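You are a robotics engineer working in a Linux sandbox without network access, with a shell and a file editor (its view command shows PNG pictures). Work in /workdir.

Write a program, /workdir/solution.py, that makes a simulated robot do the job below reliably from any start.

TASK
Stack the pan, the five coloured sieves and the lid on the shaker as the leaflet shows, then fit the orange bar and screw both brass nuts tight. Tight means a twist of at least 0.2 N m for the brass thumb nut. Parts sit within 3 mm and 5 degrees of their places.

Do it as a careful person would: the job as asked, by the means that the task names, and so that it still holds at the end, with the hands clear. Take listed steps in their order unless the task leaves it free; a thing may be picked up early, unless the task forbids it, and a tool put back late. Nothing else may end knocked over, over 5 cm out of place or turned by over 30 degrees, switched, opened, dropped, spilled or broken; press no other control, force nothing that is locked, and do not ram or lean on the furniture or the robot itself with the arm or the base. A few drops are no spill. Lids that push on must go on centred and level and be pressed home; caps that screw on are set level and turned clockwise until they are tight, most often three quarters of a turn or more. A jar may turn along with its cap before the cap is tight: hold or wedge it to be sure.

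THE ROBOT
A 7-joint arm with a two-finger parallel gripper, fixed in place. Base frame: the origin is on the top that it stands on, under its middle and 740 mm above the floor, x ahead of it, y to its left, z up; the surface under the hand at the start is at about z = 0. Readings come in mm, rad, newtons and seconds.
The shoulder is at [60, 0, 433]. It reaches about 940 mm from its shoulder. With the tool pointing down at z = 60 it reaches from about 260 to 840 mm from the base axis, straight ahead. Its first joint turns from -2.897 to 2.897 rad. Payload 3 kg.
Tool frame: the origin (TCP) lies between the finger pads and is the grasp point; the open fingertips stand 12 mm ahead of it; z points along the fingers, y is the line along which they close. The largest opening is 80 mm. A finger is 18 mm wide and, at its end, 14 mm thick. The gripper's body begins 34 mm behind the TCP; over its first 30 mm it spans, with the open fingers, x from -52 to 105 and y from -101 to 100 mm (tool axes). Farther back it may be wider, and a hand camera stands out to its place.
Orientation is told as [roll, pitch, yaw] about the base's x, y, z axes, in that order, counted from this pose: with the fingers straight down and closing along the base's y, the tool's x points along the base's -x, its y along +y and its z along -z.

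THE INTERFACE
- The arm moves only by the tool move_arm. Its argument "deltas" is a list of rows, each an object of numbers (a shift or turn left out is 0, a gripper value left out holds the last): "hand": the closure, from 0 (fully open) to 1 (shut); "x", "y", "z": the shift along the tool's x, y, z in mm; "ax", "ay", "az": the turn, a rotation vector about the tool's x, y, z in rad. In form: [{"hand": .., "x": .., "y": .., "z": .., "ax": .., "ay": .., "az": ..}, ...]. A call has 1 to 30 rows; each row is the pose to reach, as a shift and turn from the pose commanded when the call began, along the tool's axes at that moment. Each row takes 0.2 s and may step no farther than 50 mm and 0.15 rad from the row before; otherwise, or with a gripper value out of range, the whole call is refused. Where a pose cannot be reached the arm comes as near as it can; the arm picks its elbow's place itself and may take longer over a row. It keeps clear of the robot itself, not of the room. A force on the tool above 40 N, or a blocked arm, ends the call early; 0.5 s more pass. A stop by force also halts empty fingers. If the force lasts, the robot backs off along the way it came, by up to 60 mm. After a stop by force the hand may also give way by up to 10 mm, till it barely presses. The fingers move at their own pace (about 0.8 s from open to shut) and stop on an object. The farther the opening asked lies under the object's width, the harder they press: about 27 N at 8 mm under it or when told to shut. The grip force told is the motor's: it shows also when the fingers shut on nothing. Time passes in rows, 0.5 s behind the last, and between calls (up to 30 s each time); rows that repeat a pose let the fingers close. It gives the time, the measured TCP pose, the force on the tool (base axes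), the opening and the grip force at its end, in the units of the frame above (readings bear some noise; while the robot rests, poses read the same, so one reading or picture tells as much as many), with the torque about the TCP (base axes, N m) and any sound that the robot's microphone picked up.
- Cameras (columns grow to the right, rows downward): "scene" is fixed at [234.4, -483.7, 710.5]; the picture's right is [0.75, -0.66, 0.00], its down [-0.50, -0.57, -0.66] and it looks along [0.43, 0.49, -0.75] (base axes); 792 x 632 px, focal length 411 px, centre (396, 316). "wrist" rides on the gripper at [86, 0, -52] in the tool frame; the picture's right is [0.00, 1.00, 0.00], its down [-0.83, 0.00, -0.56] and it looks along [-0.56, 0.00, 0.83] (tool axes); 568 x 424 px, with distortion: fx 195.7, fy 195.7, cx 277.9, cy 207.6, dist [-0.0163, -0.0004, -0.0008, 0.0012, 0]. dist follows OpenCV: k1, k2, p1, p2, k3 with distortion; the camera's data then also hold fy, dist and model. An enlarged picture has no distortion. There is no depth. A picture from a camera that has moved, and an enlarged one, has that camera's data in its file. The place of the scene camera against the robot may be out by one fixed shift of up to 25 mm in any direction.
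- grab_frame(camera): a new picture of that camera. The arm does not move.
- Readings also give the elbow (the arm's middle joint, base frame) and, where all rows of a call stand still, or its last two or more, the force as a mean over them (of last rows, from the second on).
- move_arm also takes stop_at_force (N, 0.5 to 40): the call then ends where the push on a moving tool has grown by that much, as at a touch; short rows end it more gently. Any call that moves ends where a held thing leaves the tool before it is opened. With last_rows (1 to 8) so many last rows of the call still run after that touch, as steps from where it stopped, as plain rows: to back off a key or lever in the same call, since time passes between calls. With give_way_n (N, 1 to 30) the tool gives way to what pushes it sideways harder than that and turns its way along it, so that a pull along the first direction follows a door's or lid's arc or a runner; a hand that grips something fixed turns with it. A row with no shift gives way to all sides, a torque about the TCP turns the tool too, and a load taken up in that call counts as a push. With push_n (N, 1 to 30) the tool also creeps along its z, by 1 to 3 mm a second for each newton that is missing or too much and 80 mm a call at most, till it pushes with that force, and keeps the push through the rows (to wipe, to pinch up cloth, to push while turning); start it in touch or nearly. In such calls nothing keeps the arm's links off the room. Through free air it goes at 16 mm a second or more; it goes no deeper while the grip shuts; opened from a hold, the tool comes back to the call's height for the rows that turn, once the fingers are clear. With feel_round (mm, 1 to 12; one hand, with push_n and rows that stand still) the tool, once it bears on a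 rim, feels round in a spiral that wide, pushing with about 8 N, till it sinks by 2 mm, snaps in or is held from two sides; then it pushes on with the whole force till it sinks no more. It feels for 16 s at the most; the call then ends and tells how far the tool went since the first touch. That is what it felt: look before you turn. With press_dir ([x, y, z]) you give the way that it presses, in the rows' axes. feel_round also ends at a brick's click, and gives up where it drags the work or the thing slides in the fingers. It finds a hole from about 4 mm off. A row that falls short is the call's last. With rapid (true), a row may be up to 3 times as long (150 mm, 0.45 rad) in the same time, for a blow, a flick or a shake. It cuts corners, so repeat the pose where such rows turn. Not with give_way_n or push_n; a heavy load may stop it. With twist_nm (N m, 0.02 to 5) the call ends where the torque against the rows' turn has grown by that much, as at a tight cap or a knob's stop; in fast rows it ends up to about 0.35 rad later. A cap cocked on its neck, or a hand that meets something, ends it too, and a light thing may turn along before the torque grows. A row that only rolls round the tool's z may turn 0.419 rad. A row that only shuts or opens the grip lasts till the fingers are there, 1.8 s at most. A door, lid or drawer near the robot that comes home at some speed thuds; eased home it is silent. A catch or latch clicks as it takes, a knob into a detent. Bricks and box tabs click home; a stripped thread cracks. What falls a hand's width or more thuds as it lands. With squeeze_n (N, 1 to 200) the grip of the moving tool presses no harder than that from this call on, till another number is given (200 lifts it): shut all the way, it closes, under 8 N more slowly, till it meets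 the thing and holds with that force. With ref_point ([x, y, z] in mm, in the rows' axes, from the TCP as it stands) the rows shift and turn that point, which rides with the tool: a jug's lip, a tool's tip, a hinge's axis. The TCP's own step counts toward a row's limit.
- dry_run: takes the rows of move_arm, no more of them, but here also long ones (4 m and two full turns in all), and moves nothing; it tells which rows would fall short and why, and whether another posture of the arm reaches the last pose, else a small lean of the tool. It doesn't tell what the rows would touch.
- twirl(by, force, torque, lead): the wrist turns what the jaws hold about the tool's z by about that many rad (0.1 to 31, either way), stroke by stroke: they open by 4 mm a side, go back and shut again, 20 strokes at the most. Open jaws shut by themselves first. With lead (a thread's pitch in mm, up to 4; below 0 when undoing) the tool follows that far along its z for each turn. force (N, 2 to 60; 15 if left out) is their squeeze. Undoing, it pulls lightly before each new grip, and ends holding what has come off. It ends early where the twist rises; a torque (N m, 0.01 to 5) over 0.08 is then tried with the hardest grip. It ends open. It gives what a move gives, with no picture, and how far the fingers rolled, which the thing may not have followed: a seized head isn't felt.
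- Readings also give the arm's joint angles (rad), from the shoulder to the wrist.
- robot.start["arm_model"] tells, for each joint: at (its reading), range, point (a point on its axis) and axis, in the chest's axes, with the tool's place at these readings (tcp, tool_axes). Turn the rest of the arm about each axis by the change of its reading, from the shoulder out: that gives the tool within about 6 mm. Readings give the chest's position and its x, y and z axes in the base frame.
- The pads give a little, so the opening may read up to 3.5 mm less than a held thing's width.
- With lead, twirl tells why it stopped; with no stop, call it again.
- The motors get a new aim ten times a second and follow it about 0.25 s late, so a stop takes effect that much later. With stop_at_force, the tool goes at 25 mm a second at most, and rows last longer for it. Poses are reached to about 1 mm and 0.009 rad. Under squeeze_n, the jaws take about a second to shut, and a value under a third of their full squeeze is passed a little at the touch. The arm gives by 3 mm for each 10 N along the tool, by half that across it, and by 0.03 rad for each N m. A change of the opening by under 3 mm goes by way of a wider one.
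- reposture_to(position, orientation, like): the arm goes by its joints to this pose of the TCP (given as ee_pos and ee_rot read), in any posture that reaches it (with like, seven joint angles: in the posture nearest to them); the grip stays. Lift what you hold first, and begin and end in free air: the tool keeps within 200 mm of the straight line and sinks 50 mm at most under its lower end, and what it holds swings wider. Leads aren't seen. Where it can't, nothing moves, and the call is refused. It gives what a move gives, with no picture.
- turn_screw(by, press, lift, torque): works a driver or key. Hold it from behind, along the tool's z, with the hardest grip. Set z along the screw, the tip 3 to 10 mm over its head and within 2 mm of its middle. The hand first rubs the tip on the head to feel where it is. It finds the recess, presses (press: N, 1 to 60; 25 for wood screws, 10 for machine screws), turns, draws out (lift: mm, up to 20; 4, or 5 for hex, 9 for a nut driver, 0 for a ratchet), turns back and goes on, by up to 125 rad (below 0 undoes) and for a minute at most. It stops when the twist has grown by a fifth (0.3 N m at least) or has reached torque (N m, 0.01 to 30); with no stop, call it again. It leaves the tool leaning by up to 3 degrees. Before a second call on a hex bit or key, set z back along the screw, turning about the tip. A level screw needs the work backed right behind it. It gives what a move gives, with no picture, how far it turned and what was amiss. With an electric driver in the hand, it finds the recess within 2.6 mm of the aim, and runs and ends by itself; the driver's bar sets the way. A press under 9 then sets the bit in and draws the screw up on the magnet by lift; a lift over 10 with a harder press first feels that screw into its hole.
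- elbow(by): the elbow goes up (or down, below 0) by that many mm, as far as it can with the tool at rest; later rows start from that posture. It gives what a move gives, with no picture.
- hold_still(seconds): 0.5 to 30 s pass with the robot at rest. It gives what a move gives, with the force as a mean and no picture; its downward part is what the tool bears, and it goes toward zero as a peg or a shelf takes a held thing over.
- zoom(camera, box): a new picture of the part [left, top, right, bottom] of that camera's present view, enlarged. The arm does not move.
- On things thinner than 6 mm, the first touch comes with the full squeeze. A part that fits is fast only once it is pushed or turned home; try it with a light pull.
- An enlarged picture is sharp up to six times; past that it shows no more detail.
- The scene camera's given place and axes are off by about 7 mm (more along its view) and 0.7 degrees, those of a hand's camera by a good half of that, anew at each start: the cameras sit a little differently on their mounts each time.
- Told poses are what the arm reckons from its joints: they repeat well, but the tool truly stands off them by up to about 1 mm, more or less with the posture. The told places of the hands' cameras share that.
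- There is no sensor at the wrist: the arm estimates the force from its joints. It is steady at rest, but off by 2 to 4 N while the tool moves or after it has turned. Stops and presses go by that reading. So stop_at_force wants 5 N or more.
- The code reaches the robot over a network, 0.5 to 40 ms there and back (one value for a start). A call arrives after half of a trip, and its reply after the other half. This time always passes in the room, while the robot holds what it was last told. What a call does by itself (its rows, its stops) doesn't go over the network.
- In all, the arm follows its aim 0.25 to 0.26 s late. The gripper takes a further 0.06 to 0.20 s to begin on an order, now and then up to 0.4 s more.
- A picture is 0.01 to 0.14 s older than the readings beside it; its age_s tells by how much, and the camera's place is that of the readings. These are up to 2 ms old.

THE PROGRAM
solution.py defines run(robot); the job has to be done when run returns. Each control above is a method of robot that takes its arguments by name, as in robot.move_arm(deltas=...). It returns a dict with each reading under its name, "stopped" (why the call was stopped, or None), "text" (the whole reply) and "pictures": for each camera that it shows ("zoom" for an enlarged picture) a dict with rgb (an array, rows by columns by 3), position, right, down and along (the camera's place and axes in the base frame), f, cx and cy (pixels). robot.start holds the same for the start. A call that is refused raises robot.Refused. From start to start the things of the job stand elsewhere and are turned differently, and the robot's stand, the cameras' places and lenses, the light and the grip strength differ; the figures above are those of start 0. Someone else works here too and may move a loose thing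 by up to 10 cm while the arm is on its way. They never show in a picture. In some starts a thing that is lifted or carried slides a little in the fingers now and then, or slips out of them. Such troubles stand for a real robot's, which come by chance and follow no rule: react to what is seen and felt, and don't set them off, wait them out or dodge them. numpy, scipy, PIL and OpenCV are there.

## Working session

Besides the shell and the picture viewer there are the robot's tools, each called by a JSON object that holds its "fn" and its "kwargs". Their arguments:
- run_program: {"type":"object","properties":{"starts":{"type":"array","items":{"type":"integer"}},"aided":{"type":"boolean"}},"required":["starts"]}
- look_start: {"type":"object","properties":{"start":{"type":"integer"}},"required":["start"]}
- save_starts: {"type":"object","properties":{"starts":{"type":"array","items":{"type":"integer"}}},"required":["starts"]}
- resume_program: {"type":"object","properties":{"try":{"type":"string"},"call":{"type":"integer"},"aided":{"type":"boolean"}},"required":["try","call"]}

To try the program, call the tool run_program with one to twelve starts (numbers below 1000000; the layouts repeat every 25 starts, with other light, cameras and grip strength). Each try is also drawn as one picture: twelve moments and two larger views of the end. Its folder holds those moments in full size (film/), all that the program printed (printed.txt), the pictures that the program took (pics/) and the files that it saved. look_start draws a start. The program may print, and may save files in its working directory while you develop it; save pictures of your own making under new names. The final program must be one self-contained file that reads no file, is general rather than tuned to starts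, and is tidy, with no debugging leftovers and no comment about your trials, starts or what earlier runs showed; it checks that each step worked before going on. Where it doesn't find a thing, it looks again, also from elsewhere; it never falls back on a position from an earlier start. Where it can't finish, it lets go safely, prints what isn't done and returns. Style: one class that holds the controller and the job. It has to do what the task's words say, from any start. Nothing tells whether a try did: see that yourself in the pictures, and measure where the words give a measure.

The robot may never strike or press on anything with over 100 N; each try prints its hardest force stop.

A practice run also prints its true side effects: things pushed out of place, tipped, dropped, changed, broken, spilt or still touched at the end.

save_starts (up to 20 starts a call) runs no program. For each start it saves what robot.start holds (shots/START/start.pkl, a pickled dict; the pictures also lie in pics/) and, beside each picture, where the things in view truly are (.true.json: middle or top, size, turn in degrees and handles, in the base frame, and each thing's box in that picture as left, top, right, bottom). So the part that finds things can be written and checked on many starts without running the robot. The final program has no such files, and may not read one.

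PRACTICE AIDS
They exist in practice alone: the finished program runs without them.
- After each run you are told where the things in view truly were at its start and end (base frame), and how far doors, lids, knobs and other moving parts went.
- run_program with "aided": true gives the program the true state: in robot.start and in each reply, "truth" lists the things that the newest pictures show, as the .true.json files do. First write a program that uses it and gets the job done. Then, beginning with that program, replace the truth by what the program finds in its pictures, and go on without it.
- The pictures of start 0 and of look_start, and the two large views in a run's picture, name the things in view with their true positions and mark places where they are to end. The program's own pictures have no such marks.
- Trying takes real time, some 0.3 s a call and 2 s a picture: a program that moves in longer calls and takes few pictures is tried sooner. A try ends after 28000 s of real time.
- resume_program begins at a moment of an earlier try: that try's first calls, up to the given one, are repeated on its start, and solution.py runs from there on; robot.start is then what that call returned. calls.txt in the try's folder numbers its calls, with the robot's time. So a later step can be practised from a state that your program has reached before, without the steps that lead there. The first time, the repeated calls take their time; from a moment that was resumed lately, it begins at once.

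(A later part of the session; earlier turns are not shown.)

```bash
cd /workdir/dev && ls && cat build.sh st.sh w.sh && cat s0_head.py
```

```text
a.png
arm.py
b.png
ba.py
build.sh
col.pkl
col2.pkl
d1.py
d2.py
d3.py
e1.py
e10.py
e11.py
e12.py
e13.py
e2.py
e3.py
e3h.py
e4.py
e5.py
e6.py
e7.py
e8.py
e9.py
ed.py
geo.py
he0.npy
kin.py
lay.pkl
lib0.py
m0.png
m18.png
m9.png
mont.py
p1.py
p2.py
p3.py
pano.py
s0_head.py
s1_vision.py
s2_arm.py
s3_job.py
s3_v026.py
s3_v030.py
shk.pkl
show.py
show2.py
st.sh
sv.py
t1.py
t10.py
t11.py
t12.py
t13.py
t14.py
t15.py
t16.py
t17.py
t18.py
t19.py
t2.py
t20.py
t21.py
t22.py
t23.py
t24.py
t25.py
t26.py
t27.py
t28.py
t29.py
t3.py
t30.py
t4.py
t5.py
t6.py
t7.py
t8.py
t9.py
tmp.py
util.py
w.sh
#!/bin/bash
cd /workdir/dev; cat s0_head.py s1_vision.py s2_arm.py s3_job.py > sv.py; cat sv.py "$@" > ../solution.py; python3 -c "import ast;ast.parse(open('/workdir/solution.py').read())"; wc -l ../solution.py
#!/bin/bash
# summary of a run
cd /workdir/runs; for d in $(ls -d $1_* | sort -t t -k3 -n); do echo "== $d"; grep 'PRINT\|CRASH\|END' $d/out.txt | cut -c1-150; echo "   strokes" $(grep '  stroke ' $d/out.txt | awk '{print $4}'); done
#!/bin/bash
awk -v a=$2 -v b=$3 '$1>=a && $1<=b' /workdir/runs/${1/_/_start}/out.txt | grep -v ' route\| mv ' | cut -c1-${4:-170}
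"""Builds the sieve stack on the shaker and clamps it with the bar and the two nuts.

Lengths are in mm and angles in rad. A pose is a 4 x 4 matrix in the base frame. A part's own
frame has its origin in the middle of its foot, with z pointing up through it.
"""
import itertools
from collections import Counter
from contextlib import suppress
from types import SimpleNamespace

import cv2
import numpy as np
from scipy.sparse.csgraph import dijkstra
from scipy.spatial.distance import cdist
from scipy.spatial.transform import Rotation

# ------------------------------------------------------------------------------------- the kit

STACK = ("pan", "blue", "green", "yellow", "red", "black", "lid")  # as on the leaflet, bottom up
SEAT_Z = 36.0        # top of the shaker's mat
NEST_PITCH = 24.0    # height that each nested sieve adds
ROD_X = 74.0         # each rod's distance from the shaker's middle
BAR_Z = 208.0        # the rods' shoulders
NUT_Z = 220.0        # top of the fitted bar
STUD_TOP = 237.0
THREAD_START = 227.5  # a nut slips down the stud this far before its thread takes
THREAD_PITCH = 1.25
NUT_TORQUE = 0.2     # N m
LEAFLET_WIDTH, LEAFLET_HEIGHT, LEAFLET_LEAN = 420.0, 297.0, 0.47
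LEAST_QUALITY = 0.55  # share of a shape's outline that must lie on edges for it to count as seen
MAP_STEP = 4

# Each part's usual hue (degrees), saturation and brightness compared with that of bare steel.
STEEL_BRIGHTNESS = 150
COLOURS = {"pan": (33, 0.1, 1.12), "blue": (227, 0.63, 1.35), "green": (130, 0.5, 1.15),
           "yellow": (44, 0.74, 1.6), "red": (3, 0.68, 1.4), "black": (33, 0.1, 0.54),
           "lid": (0, 0, 0.43), "bar": (19, 0.63, 1.35), "nut": (37, 0.78, 1.05)}

# The solid: tubes (inner radius, outer radius, bottom, top) and boxes (half x, half y, top).
# Its clear edges: circles, holes and the underside's circles (x, radius, z), frames (half x,
# half y, z) and the flanks of posts (x, radius, bottom, top); face is the height of the clearest.
# paint: circles along which its colour shows. grips: where the fingertips go (x, y, z); there the
# part is width thick and the fingers open to gape. overlap: how far it sinks into its seat.
SHAPES = {
    "sieve": dict(
        half=(39, 39), height=30, face=30,
        tubes=[(0, 34, 0, 1), (36, 38.8, 6, 7.8), (36.5, 37.7, 1, 29)],
        circles=[(0, 38.85, 29.45), (0, 36.2, 29.45), (0, 39.25, 7.8), (0, 38, 8.3),
                 (0, 36.25, 19.8)],
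        paint=[(0, 37.5, 30), (0, 36.2, 24.5)], steel=[(0, 24, 7), (0, 36.2, 14)],
        grips=[(0, 37, 15), (0, -37, 15)], width=3, gape=22, overlap=6),
    "lid": dict(
        half=(39, 39), height=27, face=9,
        tubes=[(0, 34, 0, 6), (0, 38.5, 6, 8.6), (0, 11.5, 9, 26.5)],
        circles=[(0, 38.7, 8.7), (0, 11.7, 26.7), (0, 11.9, 8.85)],
        paint=[(0, 6, 27)],
        grips=[(0, 0, 12)], width=23.5, gape=40, overlap=6),
    "nut": dict(
        half=(13.5, 13.5), height=14, face=14,
        tubes=[(4.3, 7.8, 0, 4), (4.3, 12.3, 4, 14)],
        circles=[(0, 12.44, 14), (0, 13.1, 4.7)], holes=[(0, 4.14, 14)],
        underside=[(0, 4.14, 0), (0, 7.95, 0), (0, 12.44, 4), (0, 13.1, 13.3)],
        posts=[(0, 13.25, 5.5, 12.5), (0, 7.95, 0.5, 3.5)],
        paint=[(0, 8.5, 14), (0, 13, 9), (0, 10.5, 4)],
        grips=[(0, 0, 2.5)], width=25.5, gape=37, overlap=STUD_TOP - THREAD_START),
    "bar": dict(
        half=(90, 12), height=12, face=12,
        boxes=[(90, 12, 12)], frames=[(90, 12, 0), (90, 12, 12)],
        circles=[], holes=[(x, 4.65, 12) for x in (-ROD_X, ROD_X)],
        paint=[(x, 7, 12) for x in (-50, 0, 50)],
        grips=[(x, 0, 2.5) for x in (0, -30, 30)], width=24, gape=35, overlap=STUD_TOP - BAR_Z),
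    "shaker": dict(
        boxes=[(87.5, 45.5, 34.5)], tubes=[(36.3, 40.7, 35, 40.5)], frames=[(88, 46, 35)],
        circles=[(0, 41.05, 41), (0, 36.1, 41)] + [
            (x, radius, z) for x in (-ROD_X, ROD_X) for radius, z in ((7, BAR_Z), (3, STUD_TOP))],
        posts=[(x, radius, bottom, top) for x in (-ROD_X, ROD_X)
               for radius, bottom, top in ((6.95, 150, 203), (3.97, 214, 234))]),
}

# ------------------------------------------------------------------------------------ geometry


def shift(x=0.0, y=0.0, z=0.0):
    pose = np.eye(4)
    pose[:3, 3] = x, y, z
    return pose


def turn(x=0.0, y=0.0, z=0.0):
    """The pose that turns by this rotation vector."""
    pose = np.eye(4)
    pose[:3, :3] = cv2.Rodrigues(np.array([x, y, z], float))[0]
    return pose


FINGERS_DOWN = turn(y=np.pi)
inverse = np.linalg.inv


def apply(pose, points):
    return np.asarray(points) @ pose[:3, :3].T + pose[:3, 3]


def unit(vectors):
    return vectors / (np.linalg.norm(vectors, axis=-1, keepdims=True) + 1e-12)


def nudged(pose, step):
    """The pose after a shift and a turn (six numbers) along its own axes."""
    return pose @ shift(*step[:3]) @ turn(*step[3:])


def step_between(start, end):
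    """The six numbers that nudge one pose into the other."""
    change = inverse(start) @ end
    return np.r_[change[:3, 3], Rotation.from_matrix(change[:3, :3]).as_rotvec()]


def distance(pose, other):
    return np.linalg.norm(pose[:3, 3] - other[:3, 3])


def tilt_of(pose):
    return np.arccos(np.clip(pose[2, 2], -1, 1))


def yaw_of(pose):
    return np.arctan2(pose[1, 0] - pose[0, 1], pose[0, 0] + pose[1, 1])


def levelled(pose, z):
    """The pose set upright at this height."""
    return shift(pose[0, 3], pose[1, 3], z) @ turn(z=yaw_of(pose))


def ring(radius, z, count, x=0.0):
    angles = np.arange(count) * 2 * np.pi / count
    return np.c_[x + radius * np.cos(angles), radius * np.sin(angles), np.full(count, z)]


def lattice(*axes):
    """Every combination of the values given for each axis, as rows."""
    return np.stack(np.meshgrid(*axes, indexing="ij"), -1).reshape(-1, len(axes)).astype(float)


def span(half, step):
    """Values from -half to half, zero among them, at most step apart."""
    return np.linspace(-half, half, 2 * int(np.ceil(half / step)) + 1)


def balls_at(points, radius):
    return np.c_[points, np.full(len(points), radius)]


# --------------------------------------------------------------------------------------- parts


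# How a part may rest on a surface. Only the nut is apt to tumble.
UPRIGHT = np.eye(4)
ON_ITS_SIDE = shift(z=13.5) @ turn(y=np.pi / 2) @ shift(z=-9)
UPSIDE_DOWN = shift(z=14) @ turn(y=np.pi)
HOVER = 50.0  # how far above a part the hand stops to look at it
LEANS = (0, 0.15, -0.15, 0.3, -0.3, 0.45, -0.42, 0.6, 0.8)  # any more, and the hand meets the bench


def form_of(name):
    return name if name in SHAPES else "sieve"


def make_part(name, pose, doubt=0.0, rest=UPRIGHT):
    return SimpleNamespace(name=name, shape=SHAPES[form_of(name)], pose=pose, doubt=doubt,
                           rest=rest)


def footing(part):
    """The pose of the surface that a part rests on."""
    return part.pose @ inverse(part.rest)


def is_round(shape):
    return "frames" not in shape


def same_looks(shape, rest=UPRIGHT):
    """The turns about the vertical after which a resting shape takes up the same room."""
    count = 24 if is_round(shape) and abs(rest[2, 2]) > 0.5 else 2
    return [turn(z=2 * np.pi * i / count) for i in range(count)]


def leeway(shape, sideways, upward, tilt):
    """How far each of the six numbers of a shape's pose may be off."""
    yaw = 1e-3 if is_round(shape) else sideways / 70
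    return np.array([sideways, sideways, upward, tilt, tilt, yaw])


def sits_at(pose, target, play=2.5):
    """Whether a measured pose, if there is one, is the target's, to within play in height."""
    if pose is None:
        return False
    x, y, z = apply(inverse(target.pose), pose[:3, 3])
    return np.hypot(x, y) < 2.8 and abs(z) + tilt_of(pose) * target.shape["half"][0] < play


def covers(part, point, margin):
    """Whether a point lies over or under a part."""
    (x, y, _), (length, width) = apply(inverse(part.pose), point), part.shape["half"]
    return np.hypot(max(abs(x) - length + width, 0), y) < width + margin


def distinct(sightings):
    """The least doubtful sighting of each part. What looks like a nut on the bar is its hole."""
    parts = []
    for part in sorted(sightings, key=lambda sighting: (sighting.name == "nut", sighting.doubt)):
        if not any(covers(other, part.pose[:3, 3], 9) for other in parts):
            parts.append(part)
    return parts


def fingertips_at(x, y, z, lean=0.0):
    """The tool pose, leaning about the line that the fingers close along, with their tips at z."""
    return shift(x, y, z + 12 * np.cos(lean) + 9 * abs(np.sin(lean))) @ FINGERS_DOWN @ turn(y=lean)


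def approaches(part, places, cost):
    """The ways of bringing the fingertips down to some places at a part; squarely costs least."""
    base, ways = footing(part), []
    tips = lattice([-9, 9], np.array([-1, 1]) * (part.shape["gape"] / 2 + 14), 12)
    for place, lean in itertools.product(places, LEANS):
        hover, work = (base @ place @ fingertips_at(0, 0, z, lean) for z in (HOVER, 0))
        if apply(work, tips)[:, 2].min() > 1:
            slant = tilt_of(inverse(part.pose) @ work @ FINGERS_DOWN)
            ways.append((cost + 20 * slant * (3 + slant), [hover, work]))
    return ways


def handholds(part):
    """Where the fingertips may go to draw a part along the bench, and how far they are open.

    They press on its top or reach into it; a far sieve is hooked by one finger of the open hand.
    """
    if form_of(part.name) == "sieve":
        return [(shift(z=23), 0), (shift(0, 32, 27.5) @ turn(x=-0.24) @ shift(0, 40), 80)]
    return [(shift(z=part.shape["height"]), 0)]


def bulk(part):
    """A part's upper faces as balls (x, y, z, radius)."""
    shape = part.shape
    points = [lattice(span(x - 2, 12), span(y - 2, 25), top - 2)
              for x, y, top in shape.get("boxes", ())]
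    points += [ring(outer - 2, top - 2, int(8 + outer / 2.5))
               for _, outer, _, top in shape.get("tubes", ())[-2:]]
    points.append(ring(shape["half"][1] / 2, 2, 6))
    return balls_at(apply(part.pose, np.concatenate(points)), 2.5)


def shaker_bulk(pose):
    """The shaker's base with its knob (either way round) and feet, its rods and its studs, as balls."""
    balls = np.concatenate([
        lattice(span(87, 10), span(45, 15), SEAT_Z - 8, 8), [(60, -52, 17, 9), (-60, 52, 17, 9)],
        lattice([-104, 104], span(6, 6), 0, 7),
        lattice([-ROD_X, ROD_X], 0, np.arange(BAR_Z - 4, SEAT_Z, -6), 7.5),
        lattice([-ROD_X, ROD_X], 0, np.arange(STUD_TOP - 3, BAR_Z, -5), 4.5)])
    return np.c_[apply(pose, balls[:, :3]), balls[:, 3]]
```

```bash
cd /workdir/dev && cat s1_vision.py
```

```text
# ------------------------------------------------------------------------------------ pictures


def gradients(rgb):
    """An image with its colour slopes and their noise level."""
    rgb = rgb.astype(np.float32)
    smooth = cv2.GaussianBlur(rgb, (0, 0), 1.1)
    gx, gy = (cv2.Sobel(smooth, -1, *order, scale=1 / 8) for order in ((1, 0), (0, 1)))
    grain = np.percentile(np.sqrt((gx ** 2 + gy ** 2).sum(-1)), 35)
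    return dict(rgb=rgb, slopes=(gx, gy), grain=max(0.25, grain))


def make_view(picture):
    """A picture with its camera."""
    axes = np.array([picture["right"], picture["down"], picture["along"]], float)
    return SimpleNamespace(
        **gradients(picture["rgb"]), eye=np.array(picture["position"], float),
        axes=Rotation.from_matrix(axes).as_matrix(), f=picture["f"],
        centre=np.array([picture["cx"], picture["cy"]]) - 0.5, hand=None)


def camera_pose(view):
    pose = shift(*view.eye)
    pose[:3, :3] = view.axes.T
    return pose


def place_camera(view, pose):
    view.eye, view.axes = pose[:3, 3], pose[:3, :3].T


def project(view, points):
    local = (points - view.eye) @ view.axes.T
    return view.f * local[..., :2] / np.maximum(local[..., 2:], 1e-3) + view.centre


def pixels_per_mm(view, points):
    return view.f / np.maximum((points - view.eye) @ view.axes[2], 1.0)


def read(image, pixels, outside=0.0):
    """The image's values at a 2-D array of pixel places."""
    return cv2.remap(image, pixels.astype(np.float32), None, cv2.INTER_LINEAR,
                     borderValue=(outside,) * 4)


def in_sight(view, points):
    """Which points lie within the picture and not behind the gripper."""
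    pixels = project(view, points)
    seen = ((pixels > 2) & (pixels < np.array(view.rgb.shape[1::-1]) - 3)).all(-1)
    if view.hand is not None:
        to_tool = inverse(view.tool)
        eye = apply(to_tool, view.eye)
        rays = apply(to_tool, points) - eye + 1e-9
        for low, high in view.hand:
            a, b = (low - eye) / rays, (high - eye) / rays
            enter, leave = np.minimum(a, b).max(-1), np.maximum(a, b).min(-1)
            seen &= (enter > leave) | (enter > 1) | (leave < 0)
    return seen


def unhidden(shape, pose, view, points):
    """Which points, given in a shape's frame, show in the view."""
    rays = unit(apply(inverse(pose), view.eye) - points)
    x, y, z = (points[:, None] + rays[:, None] * np.arange(0.7, 90, 1.1)[:, None]).T
    radius, inside = np.hypot(x, y), np.zeros(x.shape, bool)
    for inner, outer, bottom, top in shape.get("tubes", ()):
        inside |= (radius >= inner) & (radius < outer) & (z > bottom) & (z < top)
    for half_x, half_y, top in shape.get("boxes", ()):
        inside |= (abs(x) < half_x) & (abs(y) < half_y) & (z > 0) & (z < top)
    return ~inside.any(0) & in_sight(view, apply(pose, points))


def edges_of(shape, eye):
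    """Points on a shape's edges and their tangents, in its frame."""
    edges, around = [], np.cross([0, 0, 1], ring(1, 0, 60))
    circles = shape["circles"] + shape.get("holes", [])
    for x, radius, z in circles if eye[2] > 0 else shape.get("underside", circles):
        edges.append((ring(radius, z, 60, x), around))
    for half_x, half_y, z in shape.get("frames", ()):
        edges.append((lattice(span(half_x - 3, 6), [-half_y, half_y], z), [1, 0, 0]))
        edges.append((lattice([-half_x, half_x], span(half_y - 3, 4), z), [0, 1, 0]))
    for x, radius, bottom, top in shape.get("posts", ()):
        graze = np.arccos(min(1, radius / np.hypot(eye[0] - x, eye[1])))
        for angle in np.arctan2(eye[1], eye[0] - x) + np.array([-graze, graze]):
            edges.append((lattice(x + radius * np.cos(angle), radius * np.sin(angle),
                                  np.linspace(bottom, top, 10)), [0, 0, 1]))
    return (np.concatenate([points for points, _ in edges]),
            np.concatenate([np.broadcast_to(way, points.shape) for points, way in edges]))


def outline(shape, pose, view):
    """A shape's visible edge points (in its frame) and the edges' normals in the picture."""
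    points, tangents = edges_of(shape, apply(inverse(pose), view.eye))
    seen = unhidden(shape, pose, view, points)
    points, tangents = points[seen], tangents[seen]
    pixels = project(view, apply(pose, points))
    normals = unit(project(view, apply(pose, points + 0.1 * tangents)) - pixels)[:, ::-1] * [1, -1]
    cells = np.rint(2 * pixels / pixels_per_mm(view, pose[:3, 3]))
    apart = np.sort(np.unique(cells, axis=0, return_index=True)[1])
    return points[apart], normals[apart]


def doubled(directions):
    """Directions in a plane with their angles doubled, so that opposite ones become the same."""
    x, y = directions[:, 0], directions[:, 1]
    return np.c_[x * x - y * y, 2 * x * y]


def edge_field(slopes, grain, blur):
    """Each pixel's edge direction as a double-angle vector, nearly one long on a clear edge."""
    gx, gy = slopes
    field = np.dstack([(gx * gx - gy * gy).sum(-1), 2 * (gx * gy).sum(-1)])
    field = cv2.GaussianBlur(field, (0, 0), blur)
    power = np.linalg.norm(field, axis=-1)
    around = cv2.GaussianBlur(power, (0, 0), 2 + 2 * blur)
    return field / (0.7 * power + 0.5 * around + float(2.5 * grain) ** 2)[..., None]


def best_match(shape, view, pose, freedom):
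    """Searches round a pose, from coarse to fine, for the one whose outline lies best on edges.

    freedom: how far each of the pose's six numbers may be off.
    """
    points, normals = outline(shape, pose, view)
    if len(points) < 20:
        return pose
    thinning = len(points) // 160 + 1
    points, wanted = points[::thinning], doubled(normals[::thinning])
    levers = np.r_[1, 1, 1, np.sqrt((points ** 2).sum(1).mean() - (points ** 2).mean(0))]
    scale, chance = pixels_per_mm(view, pose[:3, 3]), np.random.default_rng(0)
    steps = chance.uniform(-1, 1, (1500, 6)) * freedom
    for coarseness in np.geomspace(max(1.2, (levers * freedom).max() / 4), 0.4, 6):
        turns = Rotation.from_rotvec(steps[:, 3:]).as_matrix()
        pixels = project(view, apply(pose, points @ turns.transpose(0, 2, 1) + steps[:, None, :3]))
        left, top = (max(0, int(pixels[..., i].min()) - 8) for i in (0, 1))
        right, bottom = (int(pixels[..., i].max()) + 8 for i in (0, 1))
        field = edge_field([s[top:bottom, left:right] for s in view.slopes], view.grain,
                           np.clip(0.5 * coarseness * scale, 0.5, 10))
        scores = (read(field, pixels - (left, top)) * wanted).sum((1, 2))
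        best = steps[np.argsort(-scores)[:25]]
        jitter = chance.normal(size=(600, 6)) * np.minimum(freedom, coarseness / levers) / 2
        steps = np.r_[best, np.repeat(best, 24, 0) + jitter].clip(np.negative(freedom), freedom)
    return nudged(pose, steps[0])


def edge_marks(shape, pose, view, reach):
    """The picture's edges that lie within reach (mm) of the outline's points."""
    points, normals = outline(shape, pose, view)
    if not len(points):
        return None
    world = apply(pose, points)
    pixels, scale = project(view, world), pixels_per_mm(view, world)
    taps = np.linspace(-1, 1, 31)
    offsets = np.maximum(reach * scale, 2.0)[:, None] * taps
    gx, gy = (read(s, pixels[:, None] + offsets[..., None] * normals[:, None])
              for s in view.slopes)
    nx, ny = normals.T[..., None, None]
    across = np.linalg.norm(gx * nx + gy * ny, axis=-1)
    along = np.linalg.norm(gx * ny - gy * nx, axis=-1)
    peak = (across > 2.5 * view.grain) & (across > 2 * along)
    peak[:, 1:-1] &= (across[:, 1:-1] >= across[:, :-2]) & (across[:, 1:-1] > across[:, 2:])
    peak[:, [0, -1]] = False
    best = (peak * np.sqrt(across) * np.exp(-1.5 * taps ** 2)).argmax(1)
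    found = peak.any(1)
    pixels += offsets[np.arange(len(points)), best, None] * normals
    return SimpleNamespace(view=view, points=points[found], normals=normals[found],
                           pixels=pixels[found], sought=len(points),
                           noise=np.hypot(0.6, 0.12 * scale[found]))


def misfit(marks, pose):
    """How far each edge mark lies off the outline, in units of its noise."""
    offsets = project(marks.view, apply(pose, marks.points)) - marks.pixels
    return (offsets * marks.normals).sum(1) / marks.noise


def solve(errors, step, freedom, rounds=5):
    """Adjusts step to make errors(step) small, giving little heed to those that stay large.

    freedom: how far each of step's numbers is likely to be from zero.
    """
    freedom = np.asarray(freedom, float)
    for _ in range(rounds):
        now = errors(step)
        slopes = np.array([errors(step + 1e-3 * row) - now for row in np.diag(freedom)]) * 1e3
        weighted = slopes / (1 + (now / max(1, 2 * np.median(abs(now)))) ** 2)
        step = step - freedom * np.linalg.solve(weighted @ slopes.T + 9 * np.eye(len(step)),
                                                weighted @ now + 9 * step / freedom)
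    return step


def locate(shape, view, expected, freedom):
    """A shape's pose near the expected one, and the share of its outline that lies on edges."""
    pose = best_match(shape, view, expected, freedom)
    step = step_between(expected, pose)
    for reach in (1.3, 0.9, 0.8):
        marks = edge_marks(shape, pose, view, reach)
        if marks is None or len(marks.points) < 20:
            return pose, 0.0
        step = solve(lambda trial, m=marks: misfit(m, nudged(expected, trial)), step, freedom)
        pose = nudged(expected, step)
    normals = marks.normals[abs(misfit(marks, pose)) < 2]
    if is_round(shape) and np.linalg.norm(doubled(normals).sum(0)) > 0.8 * len(normals):
        return pose, 0.0  # seen edge-on, its circles fit any straight line
    return pose, len(normals) / max(50, marks.sought)


def flatten(view, plane, half_x, half_y, step):
    """The picture laid out on a plane: the grid's points, their colours and which are seen."""
    x, y = np.meshgrid(span(half_x, step), span(half_y, step))
    points = apply(plane, np.dstack([x, y, 0 * x]))
    return points, read(view.rgb, project(view, points)), in_sight(view, points)


def peaks(score, spacing, count, least):
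    """Rows and columns of the highest local maxima."""
    tops = (score >= cv2.dilate(score, np.ones((spacing, spacing)))) & (score > least)
    return sorted(zip(*np.nonzero(tops)), key=lambda place: -score[place])[:count]


def turned_grid(half, step, yaw):
    """The coordinates of a square grid's points along axes that are turned by yaw."""
    x, y = np.meshgrid(*[np.arange(-(half // step), half // step + 1) * step] * 2)
    return x * np.cos(yaw) + y * np.sin(yaw), y * np.cos(yaw) - x * np.sin(yaw)


def zone_mean(image, zone):
    return cv2.filter2D(image.astype(np.float32), -1, (zone / zone.sum()).astype(np.float32))


def shaker_guesses(view, around, half, step):
    """Poses where the picture shows a bright ring on a dark mat within a bright border."""
    points, rgb, seen = flatten(view, shift(*around[:2], SEAT_Z + 3), half, half, step)
    light = np.log(rgb.mean(-1) + 20)
    radius = np.hypot(*turned_grid(110, step, 0))
    inner = zone_mean(light, radius < 32)
    hoop = zone_mean(light, abs(radius - 38.5) < 3) - inner
    yaws = np.arange(18) * np.pi / 18
    scores = []
    for yaw in yaws:
        a, b = turned_grid(110, step, yaw)
        beyond = np.maximum(abs(a) - 87, abs(b) - 45)
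        mat = (beyond < -3) & (radius > 45)
        dark = np.max([inner, zone_mean(light, mat & (a > 0)), zone_mean(light, mat & (a < 0))], 0)
        border = np.minimum(*(zone_mean(light, (abs(beyond - 4) < 4) & (side * b > 0))
                              for side in (-1, 1)))
        scores.append(border - dark)
    score = np.sqrt(np.max(scores, 0).clip(0) * hoop.clip(0))
    score *= zone_mean(seen, radius < 60) > 0.9
    return [shift(*points[i, j, :2]) @ turn(z=yaws[np.argmax([s[i, j] for s in scores])])
            for i, j in peaks(score, 25, 4, 0.08)]


def find_shaker(views, around, half):
    """The shaker's pose as the best of these views shows it, or None."""
    found = [(0.55, None)]
    for view in views:
        for pose in shaker_guesses(view, around, half, 3):
            pose, quality = locate(SHAPES["shaker"], view, pose, (10, 10, 10, 0.02, 0.02, 0.13))
            found.append((quality, levelled(pose, 0)))
    return max(found, key=lambda entry: entry[0])[1]


def calibrate(views, mount, shaker):
    """The wrist camera's pose in the tool frame and the shaker's pose that best fit the views."""
    shape, marks = SHAPES["shaker"], []
    for view in views:
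        pose, quality = locate(shape, view, shaker, (18, 18, 12, 0.02, 0.02, 0.05))
        if quality > 0.5:
            marks.append(edge_marks(shape, pose, view, 0.8))
    if len(marks) < 3:
        return None

    def poses(trial):
        for view in views:
            place_camera(view, view.tool @ nudged(mount, trial[:6]))
        return nudged(mount, trial[:6]), nudged(shaker, trial[6:])

    def errors(trial):
        pose = poses(trial)[1]
        return np.concatenate([misfit(m, pose) for m in marks])

    step = np.zeros(12)
    for _ in range(3):
        step = solve(errors, step, (4, 4, 4, 0.01, 0.01, 0.01, 10, 10, 0.2, 0.002, 0.002, 0.1))
        marks = [edge_marks(shape, poses(step)[1], m.view, 0.8) for m in marks]
    return poses(step)


def stitched(tiles):
    """One view made of enlarged pictures that were all taken from the same pose."""
    f = tiles[0].f
    corners = np.concatenate([(np.array([(1, 1), np.array(t.rgb.shape[1::-1]) - 2]) - t.centre)
                              * f / t.f for t in tiles])
    centre, (width, height) = -corners.min(0), np.ptp(corners, axis=0).astype(int)
    rays = (np.dstack(np.meshgrid(np.arange(width), np.arange(height))) - centre) / f
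    rgb = np.full((height, width, 3), np.nan, np.float32)
    for tile in tiles:
        rgb = np.where(np.isnan(rgb), read(tile.rgb, rays * tile.f + tile.centre, np.nan), rgb)
    return SimpleNamespace(**{**vars(tiles[0]), **gradients(np.nan_to_num(rgb)), "centre": centre})


def part_guesses(shape, view, area, count=10):
    """Upright poses on the table where the picture has edges like those of a shape's top face.

    area: a pose on the table with the half length and half width to search round it.
    """
    plane, half_x, half_y = area
    step = 1.0 if max(shape["half"]) < 20 else 2.0
    grid, rgb, _ = flatten(view, plane @ shift(z=shape["face"]), half_x, half_y, step)
    field = edge_field(gradients(rgb)["slopes"], view.grain, 0.8)
    points, tangents = edges_of(shape, np.array([0, 0, 1000]))
    top, reach = abs(points[:, 2] - shape["face"]) < 2, int(np.hypot(*shape["half"]) / step) + 1
    yaws = np.arange(0, np.pi, 0.07) if "frames" in shape else [0.0]
    score, which = np.zeros(grid.shape[:2], np.float32), np.zeros(grid.shape[:2])
    for yaw in yaws:
        columns, rows, _ = np.rint(apply(turn(z=yaw), points[top]) / step).astype(int).T + reach
        kernel = np.zeros((2 * reach + 1, 2 * reach + 1, 2), np.float32)
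        np.add.at(kernel, (rows, columns), -doubled(apply(turn(z=yaw), tangents[top])) / top.sum())
        match = sum(cv2.filter2D(field[..., i], -1, kernel[..., i]) for i in (0, 1))
        score, which = np.maximum(score, match), np.where(match > score, yaw, which)
    return [shift(*grid[place][:2], plane[2, 3]) @ turn(z=yaw_of(plane) + which[place])
            for place in peaks(score, 9, count, 0.22)]


def shade(hue, saturation, brightness):
    """A colour as a point in a space where distance tells unlikeness."""
    angle = np.radians(hue)
    return np.array([saturation * np.cos(angle), saturation * np.sin(angle),
                     0.2 * np.log(brightness + 0.01)])


def shades_along(circles, shape, pose, view):
    """The colour of each of a shape's circles that shows in the view."""
    shades = []
    for x, radius, z in circles:
        points = ring(radius, z, 60, x)
        points = apply(pose, points[unhidden(shape, pose, view, points)])
        if len(points):
            rgb = np.median(read(view.rgb, project(view, points)[None]), 1, keepdims=True)
            shades.append(shade(*cv2.cvtColor(rgb / STEEL_BRIGHTNESS, cv2.COLOR_RGB2HSV)[0, 0]))
    return np.array(shades)


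def identify(form, pose, view, names):
    """The named part that a thing of this form is most like in colour; None if it is like none."""
    shape = SHAPES[form]
    paint, steel = (shades_along(shape.get(key, ()), shape, pose, view) for key in ("paint", "steel"))
    if not len(paint):
        return None
    chroma = max(paint[:, :2], key=np.linalg.norm)  # glare pales a colour
    seen = np.r_[chroma, paint[:, 2].mean() - (steel[:, 2].mean() if len(steel) else 0)]
    doubt, name = min((np.linalg.norm(seen - shade(*COLOURS[name])), name)
                      for name in names if form_of(name) == form)
    return make_part(name, pose, doubt) if doubt < 0.35 else None


def find_parts(view, area, names):
    """Those of the named parts that stand upright on the bench within an area."""
    found = []
    for form in sorted(set(map(form_of, names))):
        shape = SHAPES[form]
        for guess in part_guesses(shape, view, area):
            pose, quality = locate(shape, view, guess, leeway(shape, 4, 1.5, 0.01))
            part = identify(form, pose, view, names) if quality > LEAST_QUALITY else None
            if part:
                found.append(make_part(part.name, levelled(pose, 0), part.doubt + 1 - quality))
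    return found


def ways_to_lie(part):
    """The poses over the origin, each with its rest, in which a part may lie after a fall."""
    shape, level = part.shape, footing(part)[2, 3]
    if part.name == "nut":
        lies = [(shift(), UPRIGHT), (shift(), UPSIDE_DOWN)]
        lies += [(spin, ON_ITS_SIDE) for spin in same_looks(shape)[::2]]
    else:
        level = level - 12 if level > SEAT_Z + 12 else 0
        lies = [(shift(z=z), UPRIGHT) for z in (0, 12, 24, 36)]
        for slope in (turn(*axis) for axis in np.r_[ring(0.25, 0, 8), ring(0.55, 0, 12)]):
            lies.append((shift(z=np.hypot(*slope[2, :2] * shape["half"])) @ slope, UPRIGHT))
    surface = shift(z=level) @ turn(z=yaw_of(footing(part)))
    return [(surface @ base @ rest, rest) for base, rest in lies]


def scrutinize(part, view):
    """How a part lies that shows about where expected: it may have tumbled or rest on things."""
    def tried(pose, rest, sideways, upward, tilt):
        yaw = leeway(part.shape, sideways, upward, tilt)[5] if abs(rest[2, 2]) > 0.5 else 0.3
        freedom = np.array([(sideways, sideways, upward), (tilt, tilt, yaw)]) @ abs(rest[:3, :3])
        pose, quality = locate(part.shape, view, pose, freedom.ravel())
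        return make_part(part.name, pose, 1 - quality, rest)

    best = tried(part.pose, part.rest, 6, 3, 0.05)
    if best.doubt > 0.2:
        is_nut, others = part.name == "nut", []
        face = [0, 0, 9 if is_nut else part.shape["face"]]
        ray = apply(part.pose, face) - view.eye
        for pose, rest in ways_to_lie(part):
            point = apply(pose, face) - view.eye
            others.append(tried(shift(*ray * point[2] / ray[2] - point) @ pose, rest,
                                *((8, 1.5, 0.02) if is_nut else (12, 7, 0.18))))
        best = min([best] + [other for other in others if other.doubt < best.doubt - 0.06],
                   key=lambda each: each.doubt)
    base = footing(best)
    if base[2, 3] < 3 and tilt_of(base) < 0.06:
        best.pose = levelled(base, 0) @ best.rest
    return best


def bench_map(view, area):
    """A grid on the bench, which of its points are seen bare and which are seen covered."""
    grid, rgb, seen = flatten(view, *area, MAP_STEP)
    light = np.log(cv2.GaussianBlur(rgb, (0, 0), 0.7) + 10)
    chroma = light[..., :2] - light[..., 1:]
    near = seen & (np.linalg.norm(grid - area[0][:3, 3], axis=-1) < 280)
    likeness = (chroma @ [1, 1j]) / complex(*np.median(chroma[near], 0))
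    bare = ((abs(np.angle(likeness)) < 0.3) & (abs(likeness) > 0.45) & (abs(likeness) < 1.7)
            & (light.mean(-1) > np.median(light[near]) - 0.75))
    bare = cv2.morphologyEx(bare.astype(np.uint8), cv2.MORPH_CLOSE, np.ones((3, 3))) > 0
    return grid, seen & bare, seen & ~bare


def leaflet_balls(grid, bare, covered, grid_yaw):
    """The leaning leaflet as balls, found by its long straight foot; none if it isn't seen."""
    half = LEAFLET_WIDTH / 2
    best, foot = 0.55, None
    for yaw in np.r_[span(0.3, 0.03), np.pi + span(0.3, 0.03)]:
        a, b = turned_grid(half + 60, MAP_STEP, yaw)
        behind = abs(b - 15) < 15
        score = (zone_mean(covered, behind & (abs(a) < half))
                 * zone_mean(bare, (abs(b + 10) < 10) & (abs(a) < half))
                 * (2 + zone_mean(bare, behind & (abs(abs(a) - half - 25) < 20))) / 3)
        if score.max() > best:
            best = score.max()
            foot = shift(*grid.reshape(-1, 3)[score.argmax()]) @ turn(z=grid_yaw + yaw)
    if foot is None:
        return np.zeros((0, 4))
    sheet = lattice(span(half, 21), 0, np.linspace(0, LEAFLET_HEIGHT, 14))
    return balls_at(apply(foot @ turn(x=-LEAFLET_LEAN), sheet), 6)


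def clutter_balls(grid, covered, eye, known):
    """Low heaps of balls where the bench is covered by something other than the known balls."""
    depth = cv2.distanceTransform(covered.astype(np.uint8), cv2.DIST_L2, 3)[::3, ::3] * MAP_STEP
    fringe = (depth > 0) & (depth < 50)
    points = grid[::3, ::3][fringe]
    points[:, 2] = np.minimum(10 + 1.5 * depth[fringe], 55)
    stretch = eye[2] / (eye[2] - known[:, 2])
    shadows = eye[:2] + (known[:, :2] - eye[:2]) * stretch[:, None]
    return balls_at(points[(cdist(points[:, :2], shadows) > 20 + known[:, 3] * stretch).all(1)], 5)
```

```bash
cd /workdir/dev && cat s2_arm.py; cat d2.py
```

```text
# ------------------------------------------------------------------------------------- the arm

SHOULDER = np.array([60.0, 0.0, 433.0])
# Each link's offset along x, its offset along z and the sine of its twist.
LINKS = [(0, 0, 0), (0, 0, -1), (0, 316, 1), (82.5, 0, 1), (-82.5, 384, -1), (0, 0, 1),
         (88, 207, 1)]
JOINT_SIGNS = np.array([1, 1, 1, -1, 1, -1, 1])
JOINT_ZEROS = np.array([0, 0, 0, 0, 0, np.pi, np.pi])
JOINT_LOW = np.array([-2.78, -1.65, -2.78, 0.62, -2.78, -0.50, -3.55])
JOINT_HIGH = np.array([2.78, 1.65, 2.78, 2.99, 2.78, 3.05, 1.98])

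# The arm's bulk: (link, low corner, high corner, rounding of the edges along z).
ARM_BLOCKS = [
    (6, (-22, -102, -100), (22, 102, -34), 8),     # gripper body
    (6, (-52, -17, -92), (-20, 17, -38), 0),       # its plug
    (6, (70, -13, -76), (105, 13, -36), 0),        # camera
    (6, (20, -6, -104), (75, 6, -56), 0),          # its bracket
    (6, (-44, -44, -290), (44, 44, -100), 44),     # flange
    (6, (-32, -90, -145), (32, 0, -100), 8),
    (6, (-8, 0, -128), (8, 104, -100), 0),
    (5, (-53, -55, -130), (53, 55, 61), 53),       # wrist
    (5, (0, -55, -49), (64, 74, 56), 0),
    (4, (-48, 39, -170), (48, 131, 6), 30),        # forearm
    (4, (-62, -62, -330), (62, 82, -150), 62),
    (3, (-64, -64, -120), (64, 64, 120), 64),      # elbow
]
# The robot's own plate, column and post, as balls (x, y, z, radius).
STAND = np.concatenate([
    lattice([-190, 135], np.arange(-140, 231, 10), 95, 7),
    lattice(np.arange(-190, 136, 10), [-140, 230], 95, 7),
    lattice(60, 0, np.arange(130, 420, 30), 75),
    lattice(-145, 185, np.arange(120, 900, 40), 40)])


def finger_blocks(opening):
    """The fingers' bulk, listed like the arm's."""
    blocks = []
    for thickness, back, front in ((15, -6, 12), (24, -34, -6)):
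        near, far = opening / 2, opening / 2 + thickness
        blocks += [(6, (-10, near, back), (10, far, front), 0),
                   (6, (-10, -far, back), (10, -near, front), 0)]
    return blocks


def link_pose(index, angle):
    along_x, along_z, sin_twist = LINKS[index]
    cos_twist, cos, sin = 1 - abs(sin_twist), np.cos(angle), np.sin(angle)
    pose = np.zeros(np.shape(angle) + (4, 4))
    pose[..., 0, 0], pose[..., 0, 1] = cos, -sin
    pose[..., 1, 0], pose[..., 1, 1] = sin * cos_twist, cos * cos_twist
    pose[..., 2, 0], pose[..., 2, 1] = sin * sin_twist, cos * sin_twist
    pose[..., 2] = 0, -sin_twist, cos_twist, 0
    pose[..., 3] = along_x, -along_z * sin_twist, along_z * cos_twist, 1
    return pose


def link_poses(joints):
    """The poses of the seven links (the last is the tool's), for one posture or many."""
    angles = JOINT_SIGNS * joints + JOINT_ZEROS
    poses = [shift(*SHOULDER)]
    for index in range(7):
        poses.append(poses[-1] @ link_pose(index, angles[..., index]))
    return np.array(poses[1:])


def within_range(joints):
    return bool(((joints > JOINT_LOW) & (joints < JOINT_HIGH)).all())


def postures(tool, swing):
    """The elbow-up postures that reach a tool pose with the wrist swung so far round the tool."""
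    shoulder = apply(inverse(tool), SHOULDER)
    t7 = swing - np.arctan2(-shoulder[1], -shoulder[0])
    wrist = tool @ inverse(link_pose(6, t7))
    x, y, z = apply(inverse(wrist), SHOULDER)
    upper, crank, fore = LINKS[2][1], LINKS[3][0], LINKS[4][1]
    a, b = np.hypot(upper, crank), np.hypot(fore, crank)
    cos_elbow = (a * a + b * b - x * x - y * y - z * z) / (2 * a * b)
    if abs(cos_elbow) > 1:
        return []
    t4 = np.arccos(cos_elbow) - np.pi - np.arctan(crank / upper) - np.arctan(crank / fore)
    sin_wrist = (crank * np.sin(t4) - upper * np.cos(t4) - fore) / np.hypot(x, y)
    if abs(sin_wrist) > 1:
        return []
    found, middle = [], (JOINT_LOW + JOINT_HIGH) / 2
    for bend in (np.arcsin(sin_wrist), np.pi - np.arcsin(sin_wrist)):
        t6 = bend - np.arctan2(y, x)
        t5 = np.arctan2(z, x * np.cos(t6) - y * np.sin(t6))
        arm = wrist @ inverse(link_pose(3, t4) @ link_pose(4, t5) @ link_pose(5, t6))
        for side in (1, -1):
            angles = [np.arctan2(side * arm[1, 2], side * arm[0, 2]), side * tilt_of(arm),
                      np.arctan2(side * arm[2, 1], -side * arm[2, 0]), t4, t5, t6, t7]
            joints = (angles - JOINT_ZEROS) * JOINT_SIGNS
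            joints = (joints - middle + np.pi) % (2 * np.pi) - np.pi + middle
            if within_range(joints) and max(abs(joints[[2, 4]])) < 1.4:
                found.append(joints)
    return found


def follow(joints, goal):
    """The postures that the arm passes when its tool goes straight to the goal."""
    start = link_poses(joints)[6]
    step, passed = step_between(start, goal), []
    count = int(np.linalg.norm(step[:3]) / 15 + np.linalg.norm(step[3:]) / 0.1) + 1
    for share in np.r_[np.arange(1, count + 1) / count, 1]:
        links, aim = link_poses(joints), nudged(start, share * step)
        axes, places = links[:, :3, 2], links[:, :3, 3] / 1000
        jacobian = np.c_[np.cross(axes, places[6] - places), axes].T * JOINT_SIGNS
        error = step_between(links[6], aim).reshape(2, 3) @ links[6, :3, :3].T / [[1000], [1]]
        joints = joints + np.linalg.pinv(jacobian) @ error.ravel()
        passed.append(joints)
    return passed


def awkwardness(places, room):
    """How hard it is to get at things that lie at these places with so much room round them."""
    reach = np.linalg.norm(places[..., :2] - SHOULDER[:2], axis=-1)
    return abs(reach - 520) / 30 + np.maximum(70 - room, 0) / 4


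def make_body(opening, load=None):
    """The fingers' and the arm's blocks as arrays; load is the part in the hand."""
    blocks = [(*block, np.eye(4)) for block in finger_blocks(opening) + ARM_BLOCKS]
    if load is not None:
        (x, y), height = load.shape["half"], load.shape["height"]
        blocks.append((6, (-x, -y, 0), (x, y, height), y * is_round(load.shape), load.pose))
    links, low, high, rounding, poses = map(np.array, zip(*blocks))
    return SimpleNamespace(links=links, half=(high - low) / 2, rounding=rounding[:, None],
                           poses=poses @ [shift(*middle) for middle in (low + high) / 2])


def clearances(body, joints, balls, floor):
    """Each block's distance from the nearest ball (x, y, z, radius) or from the floor."""
    poses = link_poses(joints)[body.links] @ body.poses
    local = poses[:, :3, :3].transpose(0, 2, 1) @ (balls[:, :3].T - poses[:, :3, 3:])
    x, y, z = (abs(local) - body.half[..., None]).transpose(1, 0, 2)

    def past_corner(a, b):
        return np.sqrt(a.clip(0) ** 2 + b.clip(0) ** 2) + np.maximum(a, b).clip(None, 0)

    gaps = past_corner(past_corner(x + body.rounding, y + body.rounding) - body.rounding, z)
    lowest = poses[:, 2, 3] - (abs(poses[:, 2, :3]) * body.half).sum(1)
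    return np.minimum((gaps - balls[:, 3]).min(1), lowest - floor)




import pickle, time, traceback, builtins, sys
np.set_printoptions(precision=2,suppress=True,linewidth=200)
OUT=open('out.txt','w'); LOG=[]; ME=[]
def say(*a): builtins.print(f"{ME[0].t if ME else 0:6.1f}",*a,file=OUT,flush=True)
SEEN=Counter()
def print(*a):
    say('PRINT',*a); SEEN[str(a[0])]+=1
    if 'nowhere' in str(a[0]) or SEEN[str(a[0])]>3 and 'slipped' not in str(a[0]): raise KeyError('give up')
def rel(T):
    s=ME[0]; L=inverse(s.shaker)@T if s.shaker is not None else T
    return f"({L[0,3]:.1f},{L[1,3]:.1f},{L[2,3]:.1f}|z {L[0,2]:.3f},{L[1,2]:.3f},{L[2,2]:.1f}|x {np.degrees(np.arctan2(L[1,0],L[0,0])):.0f})"
_locate=locate; LAST=[None]
def locate(shape,view,expected,freedom):
    r=_locate(shape,view,expected,freedom); LAST[0]=r; return r
_scr=scrutinize; SC=[None]
def scrutinize(*a):
    SC[0]=_scr(*a); return SC[0]
class Dev(SieveStacker):
    t=0
    def note(self,reply,*a,**k):
        self.t=reply['time_s']; self.reply=reply
        try: return super().note(reply,*a,**k)
        finally:
            tx=reply['text']
            if reply['stopped'] or any(w in tx for w in('reach','leant','thud','crack','rolled')): say('  NOTE',sys._getframe(1).f_code.co_name,rel(self.tool) if ME else '',reply['force'],self.opening,self.joints if '40 N' in tx else '','|'.join(l for l in tx.split('\n') if l.split(':')[0] not in reply or l.startswith(('stopped','sound')))[:260])
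    def enlarge(self,box):
        v=super().enlarge(box); d={k:x for k,x in vars(v).items() if k not in('slopes','rgb')}
        f=sys._getframe(1); names=[]
        while f: names.append(f.f_code.co_name); f=f.f_back
        d.update(rgb=v.rgb.astype(np.uint8),tag=[n for n in names if n in vars(SieveStacker) and n not in('look','measure','work','fit','persist')],mount=self.mount,opening=self.opening,t=self.t); LOG.append(d); return v
    def measure(self,name,expected,*a,**k):
        r=super().measure(name,expected,*a,**k); p,q=LAST[0]; LOG[-1].update(name=name,expected=expected,pose=p,quality=q,args=a)
        say('  meas',len(LOG)-1,'/'.join(LOG[-1]['tag'][:3]),name,f"q{q:.2f}",rel(p),'d',step_between(expected,p)[:3].round(1)); return r
    def plan(self,ways,*a,**k):
        t=time.time(); r=super().plan(ways,*a,**k); who=sys._getframe(1).f_code.co_name
        if who!='visit' and sys._getframe(2).f_code.co_name!='plan_grasp' or r is None: say(' plan',who,f"{time.time()-t:.1f}s",r and (f"{r.cost:.1f}",rel(r.poses[0]),rel(r.poses[-1]),str(r.joints)))
        return r
    def route(self,goal,**k):
        t=time.time(); r=super().route(goal,**k)
        if k: say('  LAX')
        if len(r)>1 or time.time()-t>2: say('  route',f"{time.time()-t:.1f}s",*[rel(link_poses(q)[6]) for q in r[:-1]])
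        return r
    def travel(self,goal):
        super().travel(goal); e=np.linalg.norm(link_poses(goal)[:,:3,3]-link_poses(self.joints)[:,:3,3],axis=1)
        if e.max()>8: say('  posture off',e.round(0),self.joints-goal)
    def survey(self,*a):
        t=time.time(); super().survey(*a); say(' survey',f"{time.time()-t:.1f}s",*[p.name+rel(p.pose).split('|')[0]+(f" tilt {tilt_of(p.pose):.2f}" if tilt_of(p.pose)>.02 else '')+')' for p in self.loose],'leaflet',apply(inverse(self.shaker),self.leaflet[:,:3].mean(0)).round() if len(self.leaflet) else None,'clutter',len(self.clutter))
    def move(self,goal,*a,**k):
        r=super().move(goal,*a,**k); who=sys._getframe(1).f_code.co_name
        if who in('lower_onto','slide_clear'): say('   mv',who,(step_between(goal,self.tool)*[1,1,1,1e3,1e3,1e3]).round(1),self.reply['force'],self.opening)
        return r
    def stroke(self,nut,angle,sq,steps=1):
        r=super().stroke(nut,angle,sq,steps)
        if steps>1: say('  stroke',angle,'%.2f%s'%(r[0],'+' if r[1] else '-'),rel(self.tool).split('|')[0])
        return r
    def pick_up(self,*a):
        super().pick_up(*a); self.grip=max(self.grip,self.reply['finger_force'])
    grip=0
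    def examine(self,part):
        r=super().examine(part); p=SC[0]; LOG[-1].update(name=part.name,expected=part.pose,pose=p.pose,quality=1-p.doubt)
        if r or sys._getframe(1).f_code.co_name!='search': say('  exam',len(LOG)-1,sys._getframe(1).f_code.co_name,part.name,f"q{1-p.doubt:.2f}",bool(r),rel(p.pose),'d',step_between(part.pose,p.pose)[:3].round(1))
        return r
    def take_bearings(self):
        super().take_bearings(); say(' bearings mount',step_between(self.told_mount,self.mount)*[1,1,1,1e3,1e3,1e3],'drift',self.drift*201,'q %.2f'%LAST[0][1],rel(LAST[0][0]))
    def fit(self,target):
        say('FIT',target.name); return super().fit(target)
def run(robot):
    if 'wrist' not in robot.start['pictures']: robot.start['pictures']=robot.grab_frame(camera='wrist')['pictures']
    s=Dev(robot); ME.append(s); t=time.time()
    try: s.work()
    except Exception: say('CRASH',traceback.format_exc())
    say('END grip',s.grip,'real',round(time.time()-t),'shaker',s.shaker[:2,3],np.degrees(yaw_of(s.shaker)).round(1))
    pickle.dump((s.shaker,LOG),open('log.pkl','wb'))
    pickle.dump({k:v for k,v in vars(s).items() if k not in('robot','lens','reply','view')},open('state.pkl','wb'))
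```

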